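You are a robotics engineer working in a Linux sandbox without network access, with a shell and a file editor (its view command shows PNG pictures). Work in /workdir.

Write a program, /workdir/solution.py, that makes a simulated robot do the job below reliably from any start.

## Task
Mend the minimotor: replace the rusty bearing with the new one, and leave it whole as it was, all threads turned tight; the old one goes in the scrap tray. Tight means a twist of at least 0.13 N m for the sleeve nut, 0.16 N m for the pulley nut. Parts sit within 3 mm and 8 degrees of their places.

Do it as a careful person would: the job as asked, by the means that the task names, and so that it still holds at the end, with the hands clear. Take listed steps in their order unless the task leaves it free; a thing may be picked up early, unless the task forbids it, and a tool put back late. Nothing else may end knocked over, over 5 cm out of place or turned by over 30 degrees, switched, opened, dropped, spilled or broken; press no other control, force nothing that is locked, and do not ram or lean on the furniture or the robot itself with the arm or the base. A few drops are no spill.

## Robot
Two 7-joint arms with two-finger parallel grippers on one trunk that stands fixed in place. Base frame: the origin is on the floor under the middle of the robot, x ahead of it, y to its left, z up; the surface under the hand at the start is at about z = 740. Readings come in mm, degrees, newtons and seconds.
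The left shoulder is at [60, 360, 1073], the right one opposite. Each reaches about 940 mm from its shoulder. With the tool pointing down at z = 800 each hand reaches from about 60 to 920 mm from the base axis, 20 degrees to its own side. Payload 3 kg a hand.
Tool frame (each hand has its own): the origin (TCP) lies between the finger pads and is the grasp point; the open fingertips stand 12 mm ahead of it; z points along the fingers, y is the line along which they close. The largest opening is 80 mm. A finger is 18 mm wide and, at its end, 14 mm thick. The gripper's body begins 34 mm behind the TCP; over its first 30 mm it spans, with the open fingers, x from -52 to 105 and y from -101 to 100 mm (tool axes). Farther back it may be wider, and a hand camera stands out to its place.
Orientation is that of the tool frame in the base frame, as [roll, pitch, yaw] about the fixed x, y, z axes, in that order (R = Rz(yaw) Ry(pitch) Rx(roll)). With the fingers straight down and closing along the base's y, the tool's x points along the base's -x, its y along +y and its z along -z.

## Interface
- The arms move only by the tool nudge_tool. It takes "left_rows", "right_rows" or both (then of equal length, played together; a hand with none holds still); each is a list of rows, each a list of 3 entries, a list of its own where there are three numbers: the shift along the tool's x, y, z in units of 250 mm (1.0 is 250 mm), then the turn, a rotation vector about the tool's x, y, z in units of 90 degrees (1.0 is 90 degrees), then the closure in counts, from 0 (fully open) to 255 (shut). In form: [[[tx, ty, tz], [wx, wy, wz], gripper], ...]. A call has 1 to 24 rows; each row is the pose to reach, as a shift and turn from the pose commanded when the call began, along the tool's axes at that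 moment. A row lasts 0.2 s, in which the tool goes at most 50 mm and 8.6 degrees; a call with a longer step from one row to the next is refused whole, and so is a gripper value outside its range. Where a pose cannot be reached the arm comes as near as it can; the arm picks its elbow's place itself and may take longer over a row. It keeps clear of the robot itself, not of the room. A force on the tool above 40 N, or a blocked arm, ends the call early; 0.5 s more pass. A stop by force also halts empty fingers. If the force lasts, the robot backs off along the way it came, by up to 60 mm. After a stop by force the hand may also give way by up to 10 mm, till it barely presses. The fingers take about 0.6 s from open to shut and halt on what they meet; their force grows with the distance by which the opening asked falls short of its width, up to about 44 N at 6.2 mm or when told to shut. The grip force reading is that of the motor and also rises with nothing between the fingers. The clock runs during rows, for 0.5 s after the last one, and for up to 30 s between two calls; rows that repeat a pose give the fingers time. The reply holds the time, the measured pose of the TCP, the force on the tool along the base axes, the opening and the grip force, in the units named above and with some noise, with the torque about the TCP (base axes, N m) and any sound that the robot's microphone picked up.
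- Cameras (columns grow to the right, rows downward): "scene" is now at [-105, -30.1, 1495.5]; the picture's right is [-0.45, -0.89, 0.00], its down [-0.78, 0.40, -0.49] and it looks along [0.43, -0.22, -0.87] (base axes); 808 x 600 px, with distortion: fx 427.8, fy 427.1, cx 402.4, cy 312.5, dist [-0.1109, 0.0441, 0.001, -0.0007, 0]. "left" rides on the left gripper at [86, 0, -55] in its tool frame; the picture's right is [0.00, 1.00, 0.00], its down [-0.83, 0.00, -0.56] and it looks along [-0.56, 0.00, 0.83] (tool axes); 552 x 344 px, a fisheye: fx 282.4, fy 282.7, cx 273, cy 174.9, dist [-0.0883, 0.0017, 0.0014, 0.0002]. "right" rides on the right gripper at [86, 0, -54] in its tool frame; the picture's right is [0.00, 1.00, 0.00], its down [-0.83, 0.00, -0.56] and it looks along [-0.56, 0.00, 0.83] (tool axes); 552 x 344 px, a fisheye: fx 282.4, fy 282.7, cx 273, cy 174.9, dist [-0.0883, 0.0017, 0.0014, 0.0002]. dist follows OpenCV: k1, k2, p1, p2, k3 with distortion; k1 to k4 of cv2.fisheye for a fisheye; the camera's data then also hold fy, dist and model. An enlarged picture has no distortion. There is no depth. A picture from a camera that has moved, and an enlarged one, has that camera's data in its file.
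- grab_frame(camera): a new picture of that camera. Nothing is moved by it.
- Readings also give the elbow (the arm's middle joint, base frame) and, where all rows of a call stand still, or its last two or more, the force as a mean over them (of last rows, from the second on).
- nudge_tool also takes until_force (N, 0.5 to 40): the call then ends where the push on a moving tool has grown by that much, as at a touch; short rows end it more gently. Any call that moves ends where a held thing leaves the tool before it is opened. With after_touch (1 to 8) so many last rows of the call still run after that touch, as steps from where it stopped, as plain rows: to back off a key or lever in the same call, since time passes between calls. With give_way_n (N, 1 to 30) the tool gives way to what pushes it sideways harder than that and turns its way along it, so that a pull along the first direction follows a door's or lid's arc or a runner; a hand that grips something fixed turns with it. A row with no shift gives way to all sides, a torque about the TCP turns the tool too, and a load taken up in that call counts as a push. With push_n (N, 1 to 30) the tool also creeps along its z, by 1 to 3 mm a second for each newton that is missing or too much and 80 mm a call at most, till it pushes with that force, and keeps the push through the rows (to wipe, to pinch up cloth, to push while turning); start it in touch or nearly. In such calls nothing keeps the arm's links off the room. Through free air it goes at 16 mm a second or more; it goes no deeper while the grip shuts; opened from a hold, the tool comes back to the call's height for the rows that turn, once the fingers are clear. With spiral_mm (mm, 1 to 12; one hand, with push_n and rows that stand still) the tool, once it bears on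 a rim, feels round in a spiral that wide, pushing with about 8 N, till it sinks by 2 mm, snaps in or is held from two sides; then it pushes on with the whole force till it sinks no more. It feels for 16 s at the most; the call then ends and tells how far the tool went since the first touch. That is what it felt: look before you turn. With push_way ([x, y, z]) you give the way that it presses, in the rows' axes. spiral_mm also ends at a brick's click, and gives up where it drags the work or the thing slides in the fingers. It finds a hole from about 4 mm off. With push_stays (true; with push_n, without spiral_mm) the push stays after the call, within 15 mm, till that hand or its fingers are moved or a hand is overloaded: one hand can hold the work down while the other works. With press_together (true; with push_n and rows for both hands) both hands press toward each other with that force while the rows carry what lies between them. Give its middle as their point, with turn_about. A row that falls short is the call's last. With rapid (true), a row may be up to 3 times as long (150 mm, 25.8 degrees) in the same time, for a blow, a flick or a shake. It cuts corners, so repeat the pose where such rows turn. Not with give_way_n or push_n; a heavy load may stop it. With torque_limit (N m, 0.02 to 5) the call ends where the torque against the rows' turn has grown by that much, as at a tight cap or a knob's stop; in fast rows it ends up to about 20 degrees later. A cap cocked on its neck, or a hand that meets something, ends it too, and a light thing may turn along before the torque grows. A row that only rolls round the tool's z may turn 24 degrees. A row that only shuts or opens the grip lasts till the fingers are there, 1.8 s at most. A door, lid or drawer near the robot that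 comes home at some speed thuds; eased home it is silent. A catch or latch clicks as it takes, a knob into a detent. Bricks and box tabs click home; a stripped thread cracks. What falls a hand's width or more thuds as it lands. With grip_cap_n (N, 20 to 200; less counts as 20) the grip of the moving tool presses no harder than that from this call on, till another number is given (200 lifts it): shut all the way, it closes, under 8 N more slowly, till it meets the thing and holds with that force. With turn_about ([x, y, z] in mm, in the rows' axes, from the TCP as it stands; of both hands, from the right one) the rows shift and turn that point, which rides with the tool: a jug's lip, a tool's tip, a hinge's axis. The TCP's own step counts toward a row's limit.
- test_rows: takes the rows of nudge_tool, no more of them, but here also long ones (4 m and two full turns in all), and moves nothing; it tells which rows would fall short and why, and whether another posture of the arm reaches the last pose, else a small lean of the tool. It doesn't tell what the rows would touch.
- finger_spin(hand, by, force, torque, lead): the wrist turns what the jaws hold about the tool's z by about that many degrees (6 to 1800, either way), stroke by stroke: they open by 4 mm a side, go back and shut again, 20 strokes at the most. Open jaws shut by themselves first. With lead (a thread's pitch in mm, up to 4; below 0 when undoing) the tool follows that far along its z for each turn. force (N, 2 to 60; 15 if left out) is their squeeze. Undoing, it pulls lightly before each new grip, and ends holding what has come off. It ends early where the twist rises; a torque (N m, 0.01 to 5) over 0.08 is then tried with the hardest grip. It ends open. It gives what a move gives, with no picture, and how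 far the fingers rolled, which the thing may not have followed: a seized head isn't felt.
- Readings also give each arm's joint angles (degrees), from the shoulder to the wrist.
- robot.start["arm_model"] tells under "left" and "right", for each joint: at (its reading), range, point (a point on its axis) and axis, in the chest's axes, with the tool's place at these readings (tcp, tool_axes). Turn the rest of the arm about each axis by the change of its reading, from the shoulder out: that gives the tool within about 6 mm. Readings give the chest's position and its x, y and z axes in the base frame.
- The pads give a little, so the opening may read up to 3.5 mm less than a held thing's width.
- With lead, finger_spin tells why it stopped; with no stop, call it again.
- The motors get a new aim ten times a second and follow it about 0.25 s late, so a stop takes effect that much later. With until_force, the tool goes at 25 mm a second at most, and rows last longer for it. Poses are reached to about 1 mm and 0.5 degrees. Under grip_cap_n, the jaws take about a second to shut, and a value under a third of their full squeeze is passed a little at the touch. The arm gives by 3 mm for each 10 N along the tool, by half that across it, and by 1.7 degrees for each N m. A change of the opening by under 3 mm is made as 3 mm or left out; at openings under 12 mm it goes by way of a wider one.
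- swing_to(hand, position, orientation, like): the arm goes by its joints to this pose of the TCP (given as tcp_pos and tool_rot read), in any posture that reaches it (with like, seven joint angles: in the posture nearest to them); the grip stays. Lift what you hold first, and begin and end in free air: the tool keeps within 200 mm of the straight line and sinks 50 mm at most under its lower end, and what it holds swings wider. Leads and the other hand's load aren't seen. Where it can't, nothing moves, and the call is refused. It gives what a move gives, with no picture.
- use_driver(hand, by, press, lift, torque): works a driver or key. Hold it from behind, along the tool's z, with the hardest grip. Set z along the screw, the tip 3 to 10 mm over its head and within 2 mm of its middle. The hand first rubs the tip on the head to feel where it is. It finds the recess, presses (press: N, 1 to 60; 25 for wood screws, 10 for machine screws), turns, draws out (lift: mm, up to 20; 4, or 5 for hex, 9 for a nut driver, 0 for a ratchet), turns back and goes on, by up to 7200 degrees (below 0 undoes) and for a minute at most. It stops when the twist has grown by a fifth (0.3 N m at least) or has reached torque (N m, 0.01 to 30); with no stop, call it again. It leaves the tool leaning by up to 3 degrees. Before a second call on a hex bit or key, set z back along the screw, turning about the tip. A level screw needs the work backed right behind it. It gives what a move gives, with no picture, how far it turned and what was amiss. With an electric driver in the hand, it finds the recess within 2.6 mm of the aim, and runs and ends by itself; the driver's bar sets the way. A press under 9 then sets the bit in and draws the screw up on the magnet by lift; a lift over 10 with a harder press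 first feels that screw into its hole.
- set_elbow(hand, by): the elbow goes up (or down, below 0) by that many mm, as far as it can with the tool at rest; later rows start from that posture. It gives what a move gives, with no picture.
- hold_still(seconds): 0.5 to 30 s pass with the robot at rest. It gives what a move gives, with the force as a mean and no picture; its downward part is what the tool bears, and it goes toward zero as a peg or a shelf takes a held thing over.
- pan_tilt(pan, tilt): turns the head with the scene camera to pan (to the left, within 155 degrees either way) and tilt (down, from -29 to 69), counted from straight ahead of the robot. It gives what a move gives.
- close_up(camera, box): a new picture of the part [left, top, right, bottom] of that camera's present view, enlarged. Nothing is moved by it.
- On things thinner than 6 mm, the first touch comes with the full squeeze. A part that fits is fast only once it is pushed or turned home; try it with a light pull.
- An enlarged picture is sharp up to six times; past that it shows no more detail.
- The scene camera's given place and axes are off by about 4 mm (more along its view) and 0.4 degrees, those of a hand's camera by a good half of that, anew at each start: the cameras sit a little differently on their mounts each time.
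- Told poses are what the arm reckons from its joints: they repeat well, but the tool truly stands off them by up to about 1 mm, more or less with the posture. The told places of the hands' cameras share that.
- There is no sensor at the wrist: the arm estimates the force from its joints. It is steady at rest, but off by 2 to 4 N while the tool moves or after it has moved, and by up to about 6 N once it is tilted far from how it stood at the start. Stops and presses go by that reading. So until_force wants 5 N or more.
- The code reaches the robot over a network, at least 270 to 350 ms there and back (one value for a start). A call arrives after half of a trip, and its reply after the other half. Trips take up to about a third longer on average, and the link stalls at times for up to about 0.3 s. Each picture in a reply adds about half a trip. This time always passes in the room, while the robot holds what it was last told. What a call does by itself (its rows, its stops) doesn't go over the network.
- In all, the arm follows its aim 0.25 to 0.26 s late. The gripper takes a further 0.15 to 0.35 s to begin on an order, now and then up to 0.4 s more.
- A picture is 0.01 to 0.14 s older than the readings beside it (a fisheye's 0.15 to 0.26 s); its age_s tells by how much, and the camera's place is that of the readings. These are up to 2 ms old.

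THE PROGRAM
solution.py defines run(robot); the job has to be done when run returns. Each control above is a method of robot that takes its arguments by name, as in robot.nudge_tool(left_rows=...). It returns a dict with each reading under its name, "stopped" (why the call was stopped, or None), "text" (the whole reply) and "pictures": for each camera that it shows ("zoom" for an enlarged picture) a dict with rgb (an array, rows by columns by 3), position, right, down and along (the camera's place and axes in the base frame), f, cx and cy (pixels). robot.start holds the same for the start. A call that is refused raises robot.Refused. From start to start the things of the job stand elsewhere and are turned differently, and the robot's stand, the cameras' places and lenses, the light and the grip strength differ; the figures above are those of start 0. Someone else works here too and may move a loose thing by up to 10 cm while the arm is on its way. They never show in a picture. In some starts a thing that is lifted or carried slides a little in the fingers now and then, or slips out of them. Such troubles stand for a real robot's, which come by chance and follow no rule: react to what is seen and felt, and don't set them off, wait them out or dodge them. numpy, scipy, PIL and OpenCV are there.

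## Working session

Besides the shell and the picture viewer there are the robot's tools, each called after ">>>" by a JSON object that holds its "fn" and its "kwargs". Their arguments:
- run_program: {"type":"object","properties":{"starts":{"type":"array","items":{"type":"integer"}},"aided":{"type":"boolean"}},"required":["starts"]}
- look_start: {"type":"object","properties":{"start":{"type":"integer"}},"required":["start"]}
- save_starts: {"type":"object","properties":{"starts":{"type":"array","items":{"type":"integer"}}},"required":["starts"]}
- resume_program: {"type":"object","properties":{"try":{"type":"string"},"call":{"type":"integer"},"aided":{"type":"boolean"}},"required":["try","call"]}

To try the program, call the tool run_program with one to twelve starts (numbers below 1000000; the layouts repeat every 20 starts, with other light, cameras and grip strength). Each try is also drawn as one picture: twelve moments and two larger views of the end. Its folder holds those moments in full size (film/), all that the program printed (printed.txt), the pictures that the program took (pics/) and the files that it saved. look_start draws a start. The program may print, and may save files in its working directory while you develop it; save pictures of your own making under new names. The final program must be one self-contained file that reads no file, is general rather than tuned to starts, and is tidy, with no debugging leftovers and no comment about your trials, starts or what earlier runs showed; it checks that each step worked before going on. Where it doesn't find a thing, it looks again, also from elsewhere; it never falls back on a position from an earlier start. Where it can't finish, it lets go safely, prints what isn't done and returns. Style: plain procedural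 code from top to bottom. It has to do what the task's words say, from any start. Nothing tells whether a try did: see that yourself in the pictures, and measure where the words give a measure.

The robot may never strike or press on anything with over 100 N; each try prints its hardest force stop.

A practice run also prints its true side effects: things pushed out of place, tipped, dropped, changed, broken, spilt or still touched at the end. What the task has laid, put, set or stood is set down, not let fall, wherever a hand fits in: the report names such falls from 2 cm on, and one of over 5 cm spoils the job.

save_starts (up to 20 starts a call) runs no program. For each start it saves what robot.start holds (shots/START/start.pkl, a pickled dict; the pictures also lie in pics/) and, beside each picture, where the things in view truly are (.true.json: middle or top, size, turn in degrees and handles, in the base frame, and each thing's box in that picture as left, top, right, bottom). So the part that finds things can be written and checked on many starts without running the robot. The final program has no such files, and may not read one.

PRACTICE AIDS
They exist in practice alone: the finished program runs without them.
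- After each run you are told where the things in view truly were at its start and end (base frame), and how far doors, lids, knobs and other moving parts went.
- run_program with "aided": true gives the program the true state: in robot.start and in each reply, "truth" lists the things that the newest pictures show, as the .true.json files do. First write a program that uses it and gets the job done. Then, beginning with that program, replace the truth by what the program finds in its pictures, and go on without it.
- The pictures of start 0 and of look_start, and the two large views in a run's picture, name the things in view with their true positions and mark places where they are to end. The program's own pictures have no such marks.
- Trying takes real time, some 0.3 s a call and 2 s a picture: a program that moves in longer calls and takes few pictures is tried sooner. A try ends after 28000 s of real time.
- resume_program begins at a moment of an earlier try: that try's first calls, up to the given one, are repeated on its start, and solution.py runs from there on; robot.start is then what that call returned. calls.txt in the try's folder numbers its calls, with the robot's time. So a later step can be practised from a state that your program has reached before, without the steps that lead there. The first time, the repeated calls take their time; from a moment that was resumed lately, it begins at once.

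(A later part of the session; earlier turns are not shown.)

```bash
cd /workdir; wc -l dev/main.py; sed -n 1,420p dev/main.py
```

```text
1468 dev/main.py
"""Mend the minimotor: strip it, swap the rusty bearing for the new one and build it up again.

The left hand takes the motor apart and parks the parts on the board; the right hand changes the
bearing. A part that gets away is looked for, stood up again if need be, and taken anew.

Lengths are in mm, angles in degrees. A hand's pose is [x, y, z, yaw, lean]. A thing's pose is
[x, y, z] of the middle of its foot, its turn about its own axis, its tilt, and that tilt's heading.
"""
import cv2
import numpy as np
from scipy.optimize import least_squares
from scipy.spatial.transform import Rotation

# ---------------------------------------------------------------- the kit's dimensions

BOARD_THICKNESS = 17
BOARD_TOP = 740.0 + BOARD_THICKNESS
BOARD_SIZE = (270, 660)
BOARD_TO_MOTOR = 10               # the motor's axis lies so far beyond the board's middle
TRAY_SIZE = (100, 120)
TRAY_RIM, TRAY_FLOOR = 22, 4      # heights from here on count from the board's top
BODY_TOP, SHAFT_TOP, STUD_TOP, STUD_RADIUS = 106, 179, 128, 45
PEGS = [(-92, 130, 2.2, 12), (-92, 182, 2.2, 12), (-98, 240, 3.6, 9), (60, 280, 5.6, 9)]   # x, y, radius, height
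TRAVEL = BOARD_TOP + 230          # at this height the fingers clear the motor
NEAREST = 230                     # the hands look no nearer to the trunk than this
LEAN = 42                         # keeps the palm off the shaft when gripping low on it
PLAY = 10.5                       # the open jaws are so much wider than what they take
YAW_STEPS = range(-270, 271, 15)
UP = np.array([0.0, 0.0, 1.0])
RESTS = (0, 79, 90, 180)          # the tilts at which the parts can lie on level ground

# Profiles as (radius, height), round the section from the bore's foot.
NUT = [(4.3, 0), (7, 0), (7, 3.5), (13.8, 3.5), (13.8, 14.5), (4.6, 14.5), (4.3, 14.2)]
PULLEY = [(6.6, 0), (28.1, 0), (28.1, 1.4), (20, 7), (28.1, 12.6), (28.1, 14.1), (14, 14.1), (14, 23.1),
          (13.5, 23.8), (6.6, 23.8)]
COLLAR = [(6.6, 0), (12.1, 0), (12.1, 11.6), (11.8, 12), (7.5, 12), (6.6, 11.1)]
SLEEVE = [(2.8, 0), (5.9, 0), (5.9, 19.9), (9.8, 19.9), (9.8, 32), (3.15, 32), (2.8, 31.6)]
SHIELD = [(9.2, 27), (21, 27), (21, 0), (25, 0), (25, 6), (55.4, 6), (55.4, 12.2), (54.6, 14), (25.1, 14),
          (25.1, 30.4), (24.1, 32), (9.2, 32)]
BEARING = [(8.75, 1), (9.7, 0), (20, 0), (20, 12), (16.6, 12), (12.2, 12), (9.7, 12), (8.7, 11.4)]
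VENTS = [(39.05 * np.cos(a), 39.05 * np.sin(a), 4.3)
         for a in np.radians([-54, -27, 0, 27, 54, 126, 153, 180, 207, 234])]
STUD_HOLES = [(0, STUD_RADIUS, 3.3), (0, -STUD_RADIUS, 3.3)]


def make_parts():
    """The parts in the order in which they come off.

    home: the foot's place on the motor; mouth: the foot's height where it first meets a close fit;
    park: its place on the board; key: if it has a right turn, the angle after which that repeats.
    In the usual grip the TCP is `hold` over the foot, the hand stands at `yaw` and `lean`, and the
    jaws read `width`; waist is the height and width for other grips. A nut rises by `thread` on its
    thread, needs `turn` degrees to run down it, and gets `stroke` degrees from one twist of the wrist.
    """
    sleeve = dict(shape=SLEEVE, mouth=STUD_TOP, hold=35.5, yaw=-30, width=18.7, waist=(27, 18.7),
                  pitch=0.8, thread=5, turn=2200, stroke=120, tight=0.13)
    bearing = dict(shape=BEARING, home=(0, 0, 108), mouth=130, hold=17, yaw=-60, lean=LEAN, width=39,
                   waist=(8, 39), two_faced=True, hand="right")
    parts = {
        "pulley nut": dict(shape=NUT, home=(0, 0, 167), mouth=SHAFT_TOP, park=(100, 250), hold=15, yaw=30,
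                           width=26.7, waist=(10, 26.7), pitch=1.25, thread=8, turn=2160, stroke=240, tight=0.16,
                           tint=(0.2, -0.76)),
        "pulley": dict(shape=PULLEY, home=(0, 0, 142), mouth=167, park=(-35, 280), hold=28, yaw=0,
                       width=27.5, waist=(7, 55), key=360),
        "collar": dict(shape=COLLAR, home=(0, 0, 130), mouth=167, park=(25, 240), hold=17.5, yaw=-90,
                       width=23, waist=(8, 23), two_faced=True, tint=(0.37, -0.58)),
        "left sleeve nut": dict(sleeve, home=(0, STUD_RADIUS, 112), park=(-30, 205)),
        "right sleeve nut": dict(sleeve, home=(0, -STUD_RADIUS, 112), park=(-35, 145)),
        "end shield": dict(shape=SHIELD, holes=VENTS + STUD_HOLES, home=(0, 0, 98), mouth=152, park=(55, 150),
                           hold=31.5, yaw=60, lean=LEAN, width=49.6, waist=(31.5, 49.6), key=180),
        "rusty bearing": dict(bearing, tint=(0.24, -0.19)),
        "new bearing": dict(bearing, blue=True),
    }
    return {name: {"name": name, "hand": "left", "lean": 0, "thread": 0, "at": None, "up": UP, "missed": [], "tint": (-0.02, -0.02), **part}
            for name, part in parts.items()}


class Trouble(Exception):
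    """A step didn't work."""


class OutOfReach(Trouble):
    """The arm fell short of a pose."""


class Lost(Trouble):
    """A part isn't in the fingers, or not where it should be."""


# ---------------------------------------------------------------- geometry

def about(axis, angle):
    return cv2.Rodrigues(np.radians(np.multiply(axis, angle, dtype=float)))[0]


def turned(angle):
    return about([0, 0, 1], angle)


def bearing_of(vector):
    return np.degrees(np.arctan2(vector[1], vector[0]))


def tool_axes(pose):
    """Fingers down; at yaw 0 the camera is on the robot's side, and a lean brings it on top."""
    return turned(pose[3]) @ about([0, 1, 0], pose[4]) @ np.diag([-1.0, 1.0, -1.0])


def thing_axes(pose):
    return turned(pose[5]) @ about([0, 1, 0], pose[4]) @ turned(pose[3] - pose[5])


def thing_pose(foot, axes):
    x, y, z = axes[:, 2]
    tilt, heading = bearing_of([z, np.hypot(x, y)]), bearing_of([x, y])
    return np.r_[foot, bearing_of(axes[:, 0] @ thing_axes([0, 0, 0, 0, tilt, heading])), tilt, heading]


def upright(x, y, z, turn=0.0):
    return np.array([x, y, z, turn, 0, 0], float)


def nudged(pose, by):
    """A thing's pose shifted along the base's axes and turned about its own."""
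    return thing_pose(pose[:3] + by[:3], thing_axes(pose) @ about(by[3:], 1))


def wrapped(angle, period=360):
    return (angle + period / 2) % period - period / 2


def shifted(pose, by):
    return np.r_[pose[:3] + by, pose[3:]]


def raised(pose, by):
    return shifted(pose, [0, 0, by])


def at_height(pose, z):
    return raised(pose, z - pose[2])


def apart(pose, other):
    return np.linalg.norm(pose[:2] - other[:2])


def spot(frame, x, y, z=0.0):
    """The pose of a place given in the axes of the motor, the board or the tray."""
    return shifted(frame, turned(frame[3]) @ [x, y, z])


def seen_from(frame, points):
    return (points - frame[:3]) @ thing_axes(frame)


def grid(reach, step, first=(1, 0, 0), second=(0, 1, 0)):
    line = np.arange(-reach, reach + step / 2, step)
    return line[:, None, None] * np.array(first) + line[None, :, None] * np.array(second)


def height_of(part):
    return max(z for _, z in part["shape"])


def radius_of(part):
    return max(r for r, _ in part["shape"])


def size_of(part):
    """The radius of the ball round a part."""
    return np.hypot(radius_of(part), height_of(part) / 2)


def on_axis(pose, height):
    return pose[:3] + height * thing_axes(pose)[:, 2]


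def middle_of(part, pose):
    return on_axis(pose, height_of(part) / 2)


def centred(part, middle, axes):
    return thing_pose(middle - axes[:, 2] * height_of(part) / 2, axes)


def turned_over(part, pose):
    return centred(part, middle_of(part, pose), thing_axes(pose) @ about([1, 0, 0], 180))


def lowest(part, pose):
    tilt = np.radians(pose[4])
    return pose[2] + min(z * np.cos(tilt) - r * np.sin(tilt) for r, z in part["shape"])


# ---------------------------------------------------------------- moving a hand

def make_hand(robot, name, side):
    hand = dict(name=name, side=side, opening=80, holds=None, lens=np.zeros(6),
                shoulder=np.array(robot.start["arm_model"][name]["point"][0]))
    take_readings(hand, robot.start)
    hand["aim"] = hand["tcp"], hand["axes"]
    camera = as_picture(robot.start["pictures"][name])
    hand["mount"] = dict(camera, position=(camera["position"] - hand["tcp"]) @ hand["axes"],
                         axes=hand["axes"].T @ camera["axes"])
    return hand


def take_readings(hand, reply):
    name = hand["name"]
    hand.update(tcp=np.array(reply[name + "_tcp_pos"], float), width=reply[name + "_width"],
                axes=Rotation.from_euler("xyz", reply[name + "_tool_rot"], degrees=True).as_matrix(),
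                squeeze=reply[name + "_grip_force"], joints=reply[name + "_joint angles"])


def azimuth(hand, place):
    return bearing_of(place[:2] - hand["shoulder"][:2])


def pose_of(hand):
    """The commanded pose; the wrist's angles tell which way round the yaw is wound."""
    (tcp, axes), (twist, bend, wrist) = hand["aim"], hand["joints"][4:]
    wound = azimuth(hand, tcp) + hand["side"] * (wrist + twist * np.cos(np.radians(bend)))
    return np.r_[tcp, wound + wrapped(bearing_of(axes[:, 1]) - 90 - wound), bearing_of([-axes[2, 2], axes[2, 0]])]


def in_units(hand, rows):
    """Rows of (shift, turn, opening) in mm and degrees as the robot takes them."""
    return {hand["name"] + "_rows": [
        [[float(s) / 250 for s in shift], [float(t) / 90 for t in turn], int(round(255 * (1 - opening / 80)))]
        for shift, turn, opening in rows]}


def play(robot, hand, rows, **options):
    """Run rows and keep track of the commanded pose, from which the next rows will count."""
    reply = robot.nudge_tool(**in_units(hand, rows), **options)
    take_readings(hand, reply)
    shift, turn, hand["opening"] = rows[-1]
    tcp, axes = hand["aim"]
    tcp, axes = tcp + axes @ shift, axes @ about(turn, 1)
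    off = np.r_[hand["tcp"] - tcp, Rotation.from_matrix(hand["axes"] @ axes.T).as_rotvec(degrees=True)]
    if "spiral_mm" not in options:
        off = np.where(np.abs(off) > 1, off, 0.5 * off)
    hand["aim"] = tcp + off[:3], about(off[3:], 1) @ axes
    if hand["holds"] and not grips(hand):
        part, hand["holds"] = hand["holds"], None
        raise Lost(f"the {part['name']} slipped out")
    return reply


def grips(hand):
    return hand["squeeze"] > 10 and abs(hand["width"] - hand["gauge"]) < 2.5


def still(hand, count):
    return [(np.zeros(3), np.zeros(3), hand["opening"])] * count


def line_to(start, goal, step, turn_step=8):
    count = max(np.linalg.norm(goal[:3] - start[:3]) / step, np.linalg.norm(goal[3:] - start[3:]) / turn_step)
    return list(np.linspace(start, goal, int(count) + 2)[1:])


def rows_for(hand, poses):
    tcp, axes = hand["aim"]
    return [((pose[:3] - tcp) @ axes, Rotation.from_matrix(axes.T @ tool_axes(pose)).as_rotvec(degrees=True),
             hand["opening"]) for pose in poses]


def slide(robot, hand, goal, step, **options):
    """Go straight towards a pose; tells whether that ended early, as at a touch."""
    poses = line_to(pose_of(hand), goal, step)
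    for done in range(0, len(poses), 20):
        part_way = (poses + [goal])[done:done + 20]
        if done and np.linalg.norm(hand["tcp"] - poses[done - 1][:3]) > 5:
            break
        if play(robot, hand, rows_for(hand, part_way), **options)["stopped"]:
            return True
    return False


def move(robot, hand, goal, step=35):
    """Go straight to a pose through free air."""
    for _ in range(3):
        if slide(robot, hand, goal, step):
            raise Trouble(f"the {hand['name']} hand was stopped on its way")
        if np.linalg.norm(hand["tcp"] - goal[:3]) < 3:
            return
    raise OutOfReach(f"the {hand['name']} hand doesn't reach {np.round(goal[:3])}")


def route(hand, goal):
    """Up, across and down; what is held upright goes no higher than it must to clear the shaft."""
    start, level = pose_of(hand), TRAVEL
    if apart(goal, start) < 10 and np.abs(goal[3:] - start[3:]).max() < 10:
        return [goal]
    if hand["holds"] and held_as_usual(hand):
        level = BOARD_TOP + SHAFT_TOP + 8 + max(16, start[2] - held_pose(hand)[2])
    rise = [at_height(start, level)] if start[2] < level - 2 else []
    return rise + ([at_height(goal, level), goal] if goal[2] < level else [goal])


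def swing_over(robot, hand, goal):
    """Go by the joints to high over a pose, into a posture with the elbow up and the arm untwisted."""
    goal, heading = at_height(goal, max(goal[2], TRAVEL + 70)), azimuth(hand, goal)
    slide(robot, hand, at_height(pose_of(hand), goal[2]), 20)
    like = [-hand["side"] * heading, 0, 0, 130, 0, 60, hand["side"] * (goal[3] - heading)]
    angles = Rotation.from_matrix(tool_axes(goal)).as_euler("xyz", degrees=True)
    try:
        reply = robot.swing_to(hand=hand["name"], position=goal[:3].tolist(), orientation=angles.tolist(),
                               like=[float(angle) for angle in like])
    except robot.Refused:
        return
    take_readings(hand, reply)
    hand["aim"] = hand["tcp"], hand["axes"]


def travel(robot, hand, goal):
    """Go to a pose by the route; an arm that has wound itself up, or falls short on the way, swings there."""
    if abs(hand["joints"][2]) > 75 and not hand["holds"] and apart(goal, hand["tcp"]) > 20:
        swing_over(robot, hand, goal)
    try:
        for pose in route(hand, goal):
            move(robot, hand, pose, 20 if hand["holds"] else 35)
    except OutOfReach:
        swing_over(robot, hand, goal)
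        for pose in route(hand, goal):
            move(robot, hand, pose, 20)


def wrist_allows(hand, pose):
    return abs((pose[3] - azimuth(hand, pose)) * hand["side"] + 45) < 157


def reaches(robot, hand, goal):
    poses = [pose_of(hand)]
    for corner in route(hand, goal):
        poses += list(np.linspace(poses[-1], corner, 9)[1:])
    return "fall short" not in robot.test_rows(**in_units(hand, rows_for(hand, poses[1:])))["text"]


def set_jaws(robot, hand, opening):
    if opening != hand["opening"]:
        play(robot, hand, [(np.zeros(3), np.zeros(3), opening)])


def open_jaws(robot, hand):
    hand["holds"] = None
    set_jaws(robot, hand, hand["gauge"] + PLAY)


def stand_by(robot, job, hand):
    """Wait beyond the board's end, out of the other hand's way and short of the wall."""
    travel(robot, hand, np.array([430, job["board"][1] + 480 * hand["side"], TRAVEL + 130, 0, 0]))


def note_grip(hand, pose):
    hand["grip"] = (pose[:3] - hand["tcp"]) @ hand["axes"], hand["axes"].T @ thing_axes(pose)


def held_pose(hand, pose=None):
    """The held part's pose: now, or with the hand at another pose."""
    tcp, tool = (hand["tcp"], hand["axes"]) if pose is None else (pose[:3], tool_axes(pose))
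    foot, axes = hand["grip"]
    return thing_pose(tcp + tool @ foot, tool @ axes)


def pose_for(hand, place):
    """The hand's pose that stands the held part upright at a place, turned as the place is if it has a key."""
    part, (foot, axes) = hand["holds"], hand["grip"]
    pose = np.array([0, 0, 0, place[3] + part["yaw"], bearing_of([-axes[2, 2], axes[0, 2]])])
    if "key" in part:
        pose[3] += wrapped(place[3] - held_pose(hand, pose)[3], part["key"])
    return shifted(pose, place[:3] - tool_axes(pose) @ foot)


def held_as_usual(hand):
    part = hand["holds"]
    x, y, z, yaw, lean = pose_for(hand, upright(0, 0, 0)) - [0, 0, part["hold"], part["yaw"], part["lean"]]
    return hand["gauge"] == part["width"] and np.hypot(x, y) < 4 and -3 < z < 8 and abs(yaw) < 25 and abs(lean) < 4.5


# ---------------------------------------------------------------- keeping the hand clear

def filled(x0, x1, y0, y1, z0, z1):
    return np.mgrid[x0:x1:5j, y0:y1:11j, z0:z1:5j].reshape(3, -1).T


HAND_BODY = np.concatenate([filled(-20, 20, -101, 101, -60, -34), filled(-32, 32, -101, 101, -150, -60),
                            filled(-52, -30, -25, 25, -84, -44), filled(30, 85, -5, 5, -100, -68),
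                            filled(-55, 55, -55, 55, -260, -105)])
CAMERA_BODY = filled(-13, 13, -13, 13, -25, 0)
FINGER = np.concatenate([filled(-9, 9, 0, 15, -8, 12), filled(-9, 9, 0, 26, -34, -8)])


def hand_points(hand, pose, width):
    """Points that fill the hand, with its jaws open for that width."""
    finger = FINGER + [0, (width + PLAY) / 2, 0]
    camera = CAMERA_BODY @ hand["mount"]["axes"].T + hand["mount"]["position"]
    return np.concatenate([HAND_BODY, camera, finger, finger * [1, -1, 1]]) @ tool_axes(pose).T + pose[:3]


def solids_of(part):
    """A solid is (pose, half length, half width, corner radius, height)."""
    return [] if part["at"] is None else [(part["at"], 0, 0, r, z) for r, z in part["shape"] if r > 9 and z > 0]


def obstacles(job, part, body_top=BODY_TOP):
    """The motor with its box and blocks, the pegs, the tray's walls and the other parts, as solids."""
    board, tray = job["board"], job["tray"]
    solids = [(board, 0, 0, radius, height) for radius, height in ((56, body_top), (6.3, 167), (4, SHAFT_TOP))]
    solids += [(spot(board, 65, 0), 11, 19, 4, 92)]
    solids += [(spot(board + [0, 0, 0, turn, 0, 0], 64.5, 0), 5, 10, 4, 30) for turn in (45, 135, 225, 315)]
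    solids += [(spot(board, x, y), 0, 0, radius, height) for x, y, radius, height in PEGS]
    x, y = np.divide(TRAY_SIZE, 2) - 1.5
    for s in (1, -1):
        solids += [(spot(board, 0, s * STUD_RADIUS), 0, 0, 3, STUD_TOP),
                   (spot(tray, s * x, 0), 0, y, 1.5, TRAY_RIM), (spot(tray, 0, s * y), x, 0, 1.5, TRAY_RIM)]
    others = [other for other in job["parts"].values() if other["name"] != part["name"]]
    return solids + [solid for other in others for solid in solids_of(other)]
```

```bash
cd /workdir; sed -n 420,900p dev/main.py
```

```text
    return solids + [solid for other in others for solid in solids_of(other)]


def gap_to(solids, points):
    """About the least distance from the points to the solids; 0 or less for a point inside."""
    gaps = [np.inf]
    for pose, length, width, radius, height in solids:
        x, y, z = np.abs(seen_from(pose, points) - [0, 0, height / 2]).T
        gaps.append(np.maximum(np.hypot((x - length).clip(0), (y - width).clip(0)) - radius, z - height / 2).min())
    return min(gaps)


def ground(job, points):
    """The height of the table, the board or the tray's floor under these points."""
    on_board = np.abs(seen_from(job["board"], points)[..., :2] + [BOARD_TO_MOTOR, 0]) < np.divide(BOARD_SIZE, 2)
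    in_tray = np.abs(seen_from(job["tray"], points)[..., :2]) < np.divide(TRAY_SIZE, 2)
    return BOARD_TOP + np.where(in_tray.all(-1), TRAY_FLOOR, np.where(on_board.all(-1), 0, -BOARD_THICKNESS))


def clearance(job, part, pose, width):
    """The open hand's room, from the leaflet behind the board too; the ground and its own part may be nearer."""
    points = hand_points(job[part["hand"]], pose, width)
    x, y, z = seen_from(job["board"], points).T
    return min(np.max([155 + z / 2 - x, y - 175, z - 255], 0).min(), gap_to(obstacles(job, part), points),
               3 * (points[:, 2] - ground(job, points)).min(), 3 * gap_to(solids_of(part), points))


def best_choice(robot, job, part, choices, suits=lambda pose: True):
    """Of (cost, pose, width) choices the cheapest that has room, is in reach and suits; a tight one costs more.

    Returns its pose and width, or None for both.
    """
    hand, best, least = job[part["hand"]], (None, None), np.inf
    for cost, pose, width in sorted(choices, key=lambda choice: choice[0]):
        if cost >= least:
            break
        gap = clearance(job, part, pose, width) if wrist_allows(hand, pose) else 0
        cost += 4 * max(0, 5.5 - gap)
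        if gap > 1.5 and cost < least and reaches(robot, hand, pose) and suits(pose):
            best, least = (pose, width), cost
    return best


# ---------------------------------------------------------------- pictures

def as_picture(data, lens=np.zeros(6)):
    axes = np.stack([data["right"], data["down"], data["along"]], 1)
    return corrected(dict(data, position=np.array(data["position"]), axes=axes), lens)


def corrected(picture, lens):
    """The picture with its camera shifted and turned along its own axes."""
    return dict(picture, position=picture["position"] + picture["axes"] @ lens[:3],
                axes=picture["axes"] @ about(lens[3:], 1))


def project(picture, points):
    x, y, z = np.moveaxis((points - picture["position"]) @ picture["axes"], -1, 0)
    k = picture.get("dist")
    if picture.get("model") == "fisheye":
        radius = np.hypot(x, y) + 1e-9
        angle = np.arctan2(radius, z)
        scale = angle * np.polyval([k[3], k[2], k[1], k[0], 1], angle ** 2) / radius
    else:
        z = np.maximum(z, 1e-3)
        scale = 1 / z if k is None else np.polyval([k[4], k[1], k[0], 1], (x * x + y * y) / z ** 2) / z
    return np.stack([picture["f"] * x * scale + picture["cx"],
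                     picture.get("fy", picture["f"]) * y * scale + picture["cy"]], -1)


def sample(image, pixels):
    pixels = pixels.clip(-9, 9999).astype(np.float32)
    return cv2.remap(image, pixels[..., 0], pixels[..., 1], cv2.INTER_LINEAR)


def look(robot, hand, point, radius):
    """An enlarged picture of a ball round a point, from the hand's camera."""
    mount = hand["mount"]
    camera = corrected(dict(mount, position=hand["tcp"] + hand["axes"] @ mount["position"],
                            axes=hand["axes"] @ mount["axes"]), hand["lens"])
    size = np.array(mount["rgb"].shape[1::-1])
    half = int(np.clip(camera["f"] * radius / np.linalg.norm(point[:3] - camera["position"]), 50, size[1] / 2))
    u, v = (int(c) for c in np.clip(project(camera, point[:3]), half, size - half))
    reply = robot.close_up(camera=hand["name"], box=[u - half, v - half, u + half, v + half])
    return as_picture(reply["pictures"]["zoom"], hand["lens"])


def look_wide(robot, hand):
    return as_picture(robot.grab_frame(camera=hand["name"])["pictures"][hand["name"]], hand["lens"])


def paint(picture, low, high, least):
    """1 where the hue lies between low and high, -1 where it is another, 0 where all is grey."""
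    hue, saturation, value = cv2.split(cv2.cvtColor(cv2.blur(picture["rgb"], (3, 3)), cv2.COLOR_RGB2HSV))
    same = ((2.0 * hue - low) % 360 < high - low) & (saturation > least)
    return (np.where(same, 1, -1) * ((saturation > 30) & (value > 35))).astype(np.float32)


def find_oblong(picture, painted, size, middle, reach, turns):
    """The pose of a level oblong of one colour, and how well it fits (1 at best)."""
    step = max(size) / 80
    places = middle[:3] + grid(reach, step)
    plan = sample(painted, project(picture, places))
    cells, best = grid(0.75 * max(size), step), (None, 0)
    for turn in turns:
        out = (np.abs(cells @ turned(turn))[..., :2] - np.divide(size, 2)).max(-1) / step
        kernel = (np.clip(-out, -1, 1) * (np.abs(out) < 8)).astype(np.float32)
        score = cv2.filter2D(plan, -1, kernel / np.abs(kernel).sum(), borderType=cv2.BORDER_CONSTANT)
        if score.max() > best[1]:
            best = upright(*places.reshape(-1, 3)[score.argmax()], turn), score.max()
    return best


# ---------------------------------------------------------------- fitting edge models to pictures

def rim(radius, z, x=0.0, y=0.0):
    """A level circle as edges, each a point and a direction."""
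    angle = np.linspace(0, 2 * np.pi, int(np.clip(5 * radius, 16, 64)), endpoint=False)
    c, s, zero = np.cos(angle), np.sin(angle), 0 * angle
    return np.stack([np.stack([x + radius * c, y + radius * s, zero + z], 1), np.stack([-s, c, zero], 1)], 1)


def vent_rims(z):
    return np.concatenate([rim(r, z, x, y) for x, y, r in VENTS])


def placed(edges, pose):
    return edges @ thing_axes(pose).T + np.stack([pose[:3], np.zeros(3)])


def outline(picture, part, pose):
    """The edges of a turned part that the camera sees, in the part's own axes."""
    shape = np.array(part["shape"], float)
    eye = seen_from(pose, picture["position"])
    edges = [rim(r, z) for r, z in shape if r > 0] + [rim(r, 14, x, y) for x, y, r in part.get("holes", [])]
    distance, heading = np.hypot(*eye[:2]), np.arctan2(eye[1], eye[0])
    for (r, low), (next_r, high) in zip(shape, shape[1:]):
        if r == next_r and high > low + 2 and distance > r:
            for a in heading + np.arccos(r / distance) * np.array([-1, 1]):
                edges.append([[[r * np.cos(a), r * np.sin(a), z], [0, 0, 1]] for z in np.arange(low + 0.5, high)])
    edges = np.concatenate(edges)
    solid = np.zeros((400, 640), np.uint8)
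    cv2.fillPoly(solid, [np.round(10 * shape + [0, 10]).astype(np.int32)], 1)
    rays = eye - edges[:, 0]
    rays /= np.linalg.norm(rays, axis=1, keepdims=True)
    sight = edges[:, None, 0] + rays[:, None] * np.arange(0.3, 70, 0.5)[:, None]
    cells = 10 * np.stack([np.hypot(sight[..., 0], sight[..., 1]), sight[..., 2] + 1], -1)
    return edges[~sample(cv2.erode(solid, np.ones((3, 3))), cells).any(1)]


def plain(part):
    return dict(part, holes=[])


def contrast(picture, pixels, normals, blur):
    """The squared contrast across and along edges that would lie at these pixels."""
    layers = picture.setdefault("layers", {})
    if blur not in layers:
        image = cv2.GaussianBlur(np.log(picture["rgb"].astype(np.float32) + 25), (0, 0), blur)
        gx, gy = (cv2.Sobel(image, cv2.CV_32F, *way, scale=blur / 8) for way in ((1, 0), (0, 1)))
        layers[blur] = np.dstack([(gx * gx).mean(2), (gx * gy).mean(2), (gy * gy).mean(2)])
    xx, xy, yy = np.moveaxis(sample(layers[blur], pixels), -1, 0)
    across = xx * normals[..., 0] ** 2 + 2 * xy * normals[..., 0] * normals[..., 1] + yy * normals[..., 1] ** 2
    return across, xx + yy - across


def edge_likeness(picture, pixels, normals, blur):
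    """From 0 to 1, how clearly the picture has edges at these pixels with these normals."""
    across, along = contrast(picture, pixels, normals, blur)
    strength = np.sqrt(across + along + 1e-12)
    return (across - 3 * along).clip(0) / strength / (strength + 0.04)


def pixels_and_normals(picture, points, directions):
    pixels = project(picture, points)
    along = project(picture, points + 0.05 * directions) - pixels
    return pixels, along[..., ::-1] * [1, -1] / (np.linalg.norm(along, axis=-1, keepdims=True) + 1e-12)


def edge_scores(picture, edges, shifts):
    """How well the edges lie on the picture's at each shift."""
    return np.concatenate([
        edge_likeness(picture, *pixels_and_normals(picture, edges[:, 0] + chunk[:, None], edges[:, 1]), 2).mean(1)
        for chunk in np.array_split(shifts, len(shifts) // 2000 + 1)])


def nearest_edges(picture, edges, reach):
    """For each edge, the picture's edge within so many pixels, its normal and a weight."""
    pixels, normals = pixels_and_normals(picture, edges[:, 0], edges[:, 1])
    steps = np.arange(-reach, reach + 0.01, 0.5)
    across, along = contrast(picture, pixels[:, None] + steps[:, None] * normals[:, None], normals[:, None], 1.2)
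    strength = np.sqrt((across - 3 * along).clip(0))
    peaks = (strength[:, 1:-1] >= strength[:, :-2]) & (strength[:, 1:-1] > strength[:, 2:])
    k = (peaks * strength[:, 1:-1] * np.exp(-(steps[1:-1] / reach) ** 2)).argmax(1)
    i = np.arange(len(k))
    before, top, after = strength[i, k], strength[i, k + 1], strength[i, k + 2]
    found = peaks[i, k] & (top > 0.008)
    offsets = steps[k + 1] + found * 0.25 * (before - after) / np.minimum(before - 2 * top + after, -1e-9)
    return pixels + offsets[:, None] * normals, normals, found * top / (top + 0.03)


def adjust(views, values, spread):
    """Robust fit of values that lie within about a spread of 0; views(values) gives (picture, edges) pairs.

    Returns the values and the share of the edges that were met.
    """
    firmness = np.array(spread, float) ** -2
    for reach in (6, 4, 3):
        pixels, normals, weights = map(np.concatenate, zip(*[nearest_edges(p, e, reach) for p, e in views(values)]))
        misses = [((np.concatenate([project(p, e[:, 0]) for p, e in views(values + probe)]) - pixels) * normals).sum(1)
                  for probe in 0.01 * np.eye(len(values) + 1, len(values), -1)]
        miss, slopes = misses[0], (np.array(misses[1:]) - misses[0]).T / 0.01
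        change = np.zeros(len(values))
        for scale in (reach / 2, reach / 4, 0.7, 0.5, 0.5):
            trust = weights / (1 + ((miss + slopes @ change) / scale) ** 2) / 4
            change = -np.linalg.solve(slopes.T @ (slopes * trust[:, None]) + np.diag(firmness),
                                      slopes.T @ (trust * miss) + firmness * values)
        values = values + change
    return values, np.mean((np.abs(miss + slopes @ change) < 0.8) & (weights > 0))


def refine(views, guess, spread):
    """The pose near a guess at which the (picture, edges) pairs agree best, and the share of edges met."""
    by, met = adjust(lambda by: [(p, placed(e, nudged(guess, by))) for p, e in views], np.zeros(6), spread)
    return nudged(guess, by), met


def best_places(views, guesses, shifts):
    """The three shifted guesses, a little apart, at which the (picture, edges) pairs agree best."""
    shifts = shifts.reshape(-1, 3)
    scores = sum(np.array([edge_scores(picture, placed(edges[::len(edges) // 150 + 1], guess), shifts)
                           for guess in guesses]) for picture, edges in views)
    places = []
    while len(places) < 3 and scores.max() > 0:
        i, k = np.unravel_index(scores.argmax(), scores.shape)
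        places.append(shifted(guesses[i], shifts[k]))
        scores[:, np.linalg.norm(shifts - shifts[k], axis=1) < 1.2] = 0
    return places or guesses[:1]


def best_fit(fits):
    return max(fits, key=lambda fit: fit[1], default=(None, 0))


def match(picture, edges, guesses, shifts, spread):
    """Search round guessed poses and refine the best; returns the pose and the share of edges met."""
    views = [(picture, edges)]
    return best_fit(refine(views, place, spread) for place in best_places(views, guesses, shifts))


def spun(pose, turns):
    return [pose + [0, 0, 0, turn, 0, 0] for turn in turns]


def scan(picture, part, distance):
    """Try a part's outline, seen from every side, all over a picture.

    Returns, for each of the best few places, the poses that suit it best.
    """
    cell, pad = picture["f"] * size_of(part) / distance / 18, 22
    rows, columns = (int(size / cell) + 1 for size in picture["rgb"].shape[:2])
    pixels = cell * np.dstack(np.meshgrid(range(columns), range(rows)))
    maps = [edge_likeness(picture, pixels, turned(a)[:2, 0], max(1.2, cell / 2)) for a in range(0, 180, 15)]
    maps = [np.pad((m + cv2.dilate(m, np.ones((3, 3)))).astype(np.float32), pad) for m in maps]
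    ahead = picture["position"] + distance * picture["axes"][:, 2]
    scores, sides = [], []
    for tilt in range(0, 91 if "two_faced" in part else 181, 15):
        pose = centred(part, ahead, picture["axes"] @ about([0, 1, 0], 180 - tilt))
        edges = placed(outline(picture, plain(part), pose), pose)
        points, normals = pixels_and_normals(picture, *edges[::len(edges) // 120 + 1].transpose(1, 0, 2))
        for spin in range(0, 360, 15 if tilt % 180 else 360):
            cells = np.round((points - project(picture, ahead)) @ turned(spin)[:2, :2].T / cell + pad).astype(int)
            ways = np.round((bearing_of(normals.T) + spin) / 15).astype(int) % 12
            scores.append(sum(maps[k][v:v + rows, u:u + columns] for (u, v), k in zip(cells, ways)) / len(ways))
            sides.append(picture["axes"] @ turned(spin) @ about([0, 1, 0], 180 - tilt))
    scores, places = np.array(scores), []
    tops = scores.max(0)
    for _ in range(4):
        v, u = np.unravel_index(tops.argmax(), tops.shape)
        cv2.circle(tops, (int(u), int(v)), 14, 0, -1)
        near = np.s_[max(0, v - 5):v + 6, max(0, u - 5):u + 6]
        local, poses = scores[:, near[0], near[1]].reshape(len(sides), -1), []
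        for _ in range(5):
            i, k = np.unravel_index(local.argmax(), local.shape)
            x, y = (pixels[near].reshape(-1, 2)[k] - [picture["cx"], picture["cy"]]) / picture["f"]
            ray = picture["axes"] @ [x, y, 1]
            swing = about(np.cross(picture["axes"][:, 2], ray / np.linalg.norm(ray)), np.degrees(1))
            poses.append(centred(part, picture["position"] + distance * ray, swing @ sides[i]))
            local = local * (np.array(sides)[:, :, 2] @ sides[i][:, 2] < 0.8)[:, None]
        places.append(poses)
    return places


def agreement(picture, edges):
    """The share of edges met in the direction in which it is least, so that a straight line counts for nothing."""
    pixels, normals, weights = nearest_edges(picture, edges, 3)
    met = normals[(np.linalg.norm(pixels - project(picture, edges[:, 0]), axis=1) < 0.8) & (weights > 0)]
    return np.linalg.eigvals(np.linalg.solve(normals.T @ normals + np.eye(2), met.T @ met)).real.min()


def fit_freely(pictures, part, pose, sway=(8, 8)):
    """A part's pose, free in place and tilt, as these pictures show it, and how well they agree with it."""
    for model in (plain(part), plain(part), part, part):
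        if model.get("holes"):
            pose = with_turn(pictures[0], part, pose)
        views = [(picture, outline(picture, model, pose)) for picture in pictures]
        pose, _ = refine(views, pose, (5, 5, 5, *sway, 3 if model.get("holes") else 0.01))
    return pose, np.mean([agreement(picture, placed(edges, pose)) for picture, edges in views])


def mark_turn(picture, pose):
    """The pulley's turn as its white mark shows it, or None; at no turn the mark faces the robot."""
    angles = np.arange(-180, 180, 0.5)
    a, r = np.radians(angles), np.arange(17, 26)[:, None]
    ring = np.stack([-r * np.cos(a), -r * np.sin(a), 14 + 0 * r * a], -1)
    points = ring @ thing_axes(pose * [1, 1, 1, 0, 1, 1]).T + pose[:3]
    light = sample(picture["rgb"], project(picture, points)).mean(2).min(0)
    near = [np.roll(light, k) for k in range(-20, 21)]
    stands_out = np.mean(near[14:27], 0) - np.maximum(near[0], near[-1])
    if stands_out.max() < 25:
        return None
    off = wrapped(angles - angles[stands_out.argmax()])
    return angles[stands_out.argmax()] + off[(np.abs(off) < 10) & (stands_out > stands_out.max() / 2)].mean()


def with_turn(picture, part, pose):
    """The pose turned as the shield's holes or the pulley's mark show."""
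    if "holes" in part:
        return match(picture, outline(picture, part, pose), spun(pose, range(-90, 90, 2)), grid(1, 0.5), KEYED)[0]
    turn = mark_turn(picture, pose) if "key" in part else None
    return pose if turn is None else np.r_[pose[:3], turn, pose[4:]]


def surface(part, pose):
    corners = np.array(part["shape"])
    return np.concatenate([placed(rim(r, z), pose)[:, 0] for r, z in (corners + np.roll(corners, 1, 0)) / 2])


def tint_fits(picture, part, pose):
    """From 1 down to a quarter, how well the colour at a pose suits the part."""
    points = 0.85 * surface(part, pose) + 0.15 * middle_of(part, pose)
    red, green, blue = np.log(sample(picture["rgb"], project(picture, points[None]))[0].T + 10.0)
    off = np.linalg.norm(np.median([red - green, blue - green], 1) - part["tint"])
    return 0.5 ** np.clip((off - 0.13) / 0.1, 0, 2)


def is_blue(picture, pose):
    """Whether the new bearing's blue seal shows round a pose."""
    ring = placed(rim(14.4, 12 * (seen_from(pose, picture["position"])[2] > 6)), pose)[None, :, 0]
    return np.mean(sample(paint(picture, 195, 255, 80), project(picture, ring)) > 0.5) > 0.4


# ---------------------------------------------------------------- finding things

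LEVEL = (5, 5, 0.3, 0.01, 0.01, 0.01)     # how far a pose may stray: a round thing at a known height
KEYED = (5, 5, 0.3, 0.01, 0.01, 5)        # the same with a turn that shows
SEEN, SEEN_NEAR = 0.28, 0.35               # with a smaller share of its edges met, a thing isn't there
LIKELY, SURE = 0.16, 0.26                 # the same for the agreement with a thing that may lie anyhow


def survey(robot):
    """The board and the tray, roughly, from the head's camera."""
    for pan, tilt in ((5, 50), (-20, 50), (30, 50), (5, 62), (5, 35)):
        robot.pan_tilt(pan=pan, tilt=tilt)
        picture = as_picture(robot.grab_frame(camera="scene")["pictures"]["scene"])
        board, fit = find_oblong(picture, paint(picture, 24, 64, 40), BOARD_SIZE,
                                 upright(500, 0, BOARD_TOP), 800, range(-44, 45, 2))
        if fit > 0.4:
            tray = find_tray(picture, board, 500)
            if tray is not None:
                return spot(board, BOARD_TO_MOTOR, 0), tray
    raise Trouble("the board with the motor and the tray isn't in sight")


def find_tray(picture, near, reach):
    tray, fit = find_oblong(picture, paint(picture, -16, 14, 110), TRAY_SIZE,
                            at_height(near, BOARD_TOP + 0.7 * TRAY_RIM), reach, range(-90, 90, 5))
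    return at_height(tray, BOARD_TOP) if fit > 0.35 else None


def calibrate(robot, hand, rough):
    """Look at the whole motor from all sides: that gives its pose and how the camera sits."""
    edges = np.concatenate([vent_rims(112), rim(13.8, 181.5), rim(9.8, 144, 0, STUD_RADIUS),
                            rim(9.8, 144, 0, -STUD_RADIUS)])
    pictures, seen = [], []
    for aside, height, wrist in ((0, 290, 20), (0, 230, 85), (0, 230, 20), (0, 230, -45), (0, 230, -110),
                                 (0, 230, -175), (70, 240, -100), (-70, 240, -60), (0, 290, -60)):
        yaw = azimuth(hand, rough) + hand["side"] * wrist
        travel(robot, hand, np.r_[rough[:3] + turned(yaw) @ [0, aside, height], yaw, 0])
        picture = look(robot, hand, raised(rough, 140), 80 if seen else 110)
        shifts = np.array([grid(8 if seen else 30, 0.7) + [0, 0, z] for z in (-3, 0, 3)])
        pose, met = match(picture, edges, spun(rough, (0,) if seen else (-3, 0, 3)), shifts, (5, 5, 5, 0.01, 0.01, 5))
        if met > SEEN:
            pictures.append(picture)
            seen.append(project(picture, placed(edges, pose)[::8, 0]))
            rough = upright(*pose[:2], BOARD_TOP, pose[3]) if len(seen) == 1 else rough
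    if len(seen) < 5:
        raise Trouble(f"the {hand['name']} camera doesn't make out the motor")

    def views(values):
        return [(corrected(p, values[:6]), placed(edges, rough + np.r_[values[6:], 0, 0])) for p in pictures]

    def misses(values):
        off = [(project(p, e[::8, 0]) - pixels).ravel() / 3 for (p, e), pixels in zip(views(values), seen)]
        return np.concatenate(off + [values / spread])

    spread = np.array([3, 3, 3, 0.3, 0.3, 0.3, 50, 50, 0.3, 10])
    values, met = adjust(views, least_squares(misses, np.zeros(10)).x, spread)
    if met < SEEN:
        raise Trouble(f"the {hand['name']} camera's views of the motor don't agree")
    hand["lens"], hand["motor"] = values[:6], rough + np.r_[values[6:], 0, 0]


def sight_motor(robot, hand, shield_on):
    """Measure the motor's pose anew, for it has a little play between its blocks."""
    if shield_on:
        edges = vent_rims(112)
    else:
        studs = [rim(r, z, 0, s * STUD_RADIUS) for s in (1, -1) for r, z in ((1.5, STUD_TOP), (2.5, STUD_TOP - 1))]
        edges = np.concatenate(studs + [rim(r, 120) for r in (12.2, 16.6, 20)])
    picture = look(robot, hand, raised(hand["motor"], 115), 65)
    pose, met = match(picture, edges, spun(hand["motor"], range(-6, 7)), grid(3, 0.3), (5, 5, 0.05, 0.01, 0.01, 5))
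    if met > SEEN:
        hand["motor"] = upright(*pose[:4])
    return met > SEEN


def sight_stud(robot, hand, place):
    """A place over a stud, set right by how the stud stands."""
    stud, foot = dict(shape=[(0, 0), (2.5, 0), (2.5, 15), (1.5, 16), (0, 16)]), hand["motor"][2] + STUD_TOP - 16
    guess = at_height(place, foot)
    picture = look(robot, hand, raised(guess, 8), 20)
    pose, met = match(picture, outline(picture, stud, guess), [guess], grid(1.5, 0.3), LEVEL)
    return np.r_[pose[:2], place[2:]] if met > SEEN else place


def sight(robot, hand, part, guess):
    """The pose of a part that stands near a guessed pose; None if it isn't seen there."""
    picture = look(robot, hand, middle_of(part, guess), size_of(part) + 10)
    pose, _ = match(picture, outline(picture, plain(part), guess), [guess], grid(6, 0.4), LEVEL)
    pose = with_turn(picture, part, np.r_[pose[:2], guess[2:]])
    _, met = refine([(picture, outline(picture, part, pose))], pose, LEVEL)
    return pose if met > SEEN_NEAR and is_blue(picture, pose) == ("blue" in part) else None


def measure_grip(robot, hand):
    """See how the held part sits in the fingers, as it was taken or slid or tipped since; tells if it was seen."""
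    part = hand["holds"]
    spread = (5, 5, 5, 2, 2, 3 if "holes" in part else 0.01)
    for _ in range(2):
        guess = held_pose(hand)
        picture = look(robot, hand, middle_of(part, guess), size_of(part) + 14)
        edges = outline(picture, part, guess)
        pose, met = match(picture, edges, [guess], grid(2, 0.2, *picture["axes"].T[:2]), spread)
        if met < 0.5:
            x, y, z = hand["axes"].T
            tipped = [thing_pose(hand["tcp"] + about(y, a) @ (guess[:3] - hand["tcp"]), about(y, a) @ thing_axes(guess))
                      for a in range(-20, 21, 5)]
            shifts = np.array([grid(9, 0.6, x, z) + aside * y for aside in (-1, -0.5, 0, 0.5, 1)])
            pose, met = best_fit([(pose, met + 0.05), match(picture, edges, tipped, shifts, spread)])
        if met > SEEN_NEAR:
            note_grip(hand, pose if "holes" in part else with_turn(picture, part, pose))
            return True
        play(robot, hand, still(hand, 2))
    return False


def view_from_above(robot, job, part, point, slant, radius):
    """A picture of a point from straight above, or slanted towards the motor; None if it is out of reach."""
    hand, choices = job[part["hand"]], []
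    inwards = bearing_of(job["board"][:2] - point[:2]) if slant else pose_of(hand)[3]
    for yaw in YAW_STEPS:
        pose = np.array([0, 0, TRAVEL, yaw, 34 - slant])
        eye = pose[:3] + tool_axes(pose) @ hand["mount"]["position"]
        ray = tool_axes(pose) @ hand["mount"]["axes"][:, 2]
        pose[:2] = (point - eye + ray * (eye[2] - point[2]) / ray[2])[:2]
        if pose[0] > NEAREST:
            choices.append((abs(wrapped(yaw - inwards)) + abs(yaw - pose_of(hand)[3]) / 4, pose, 69))
    pose, _ = best_choice(robot, job, part, choices)
    if pose is None:
        return None
```

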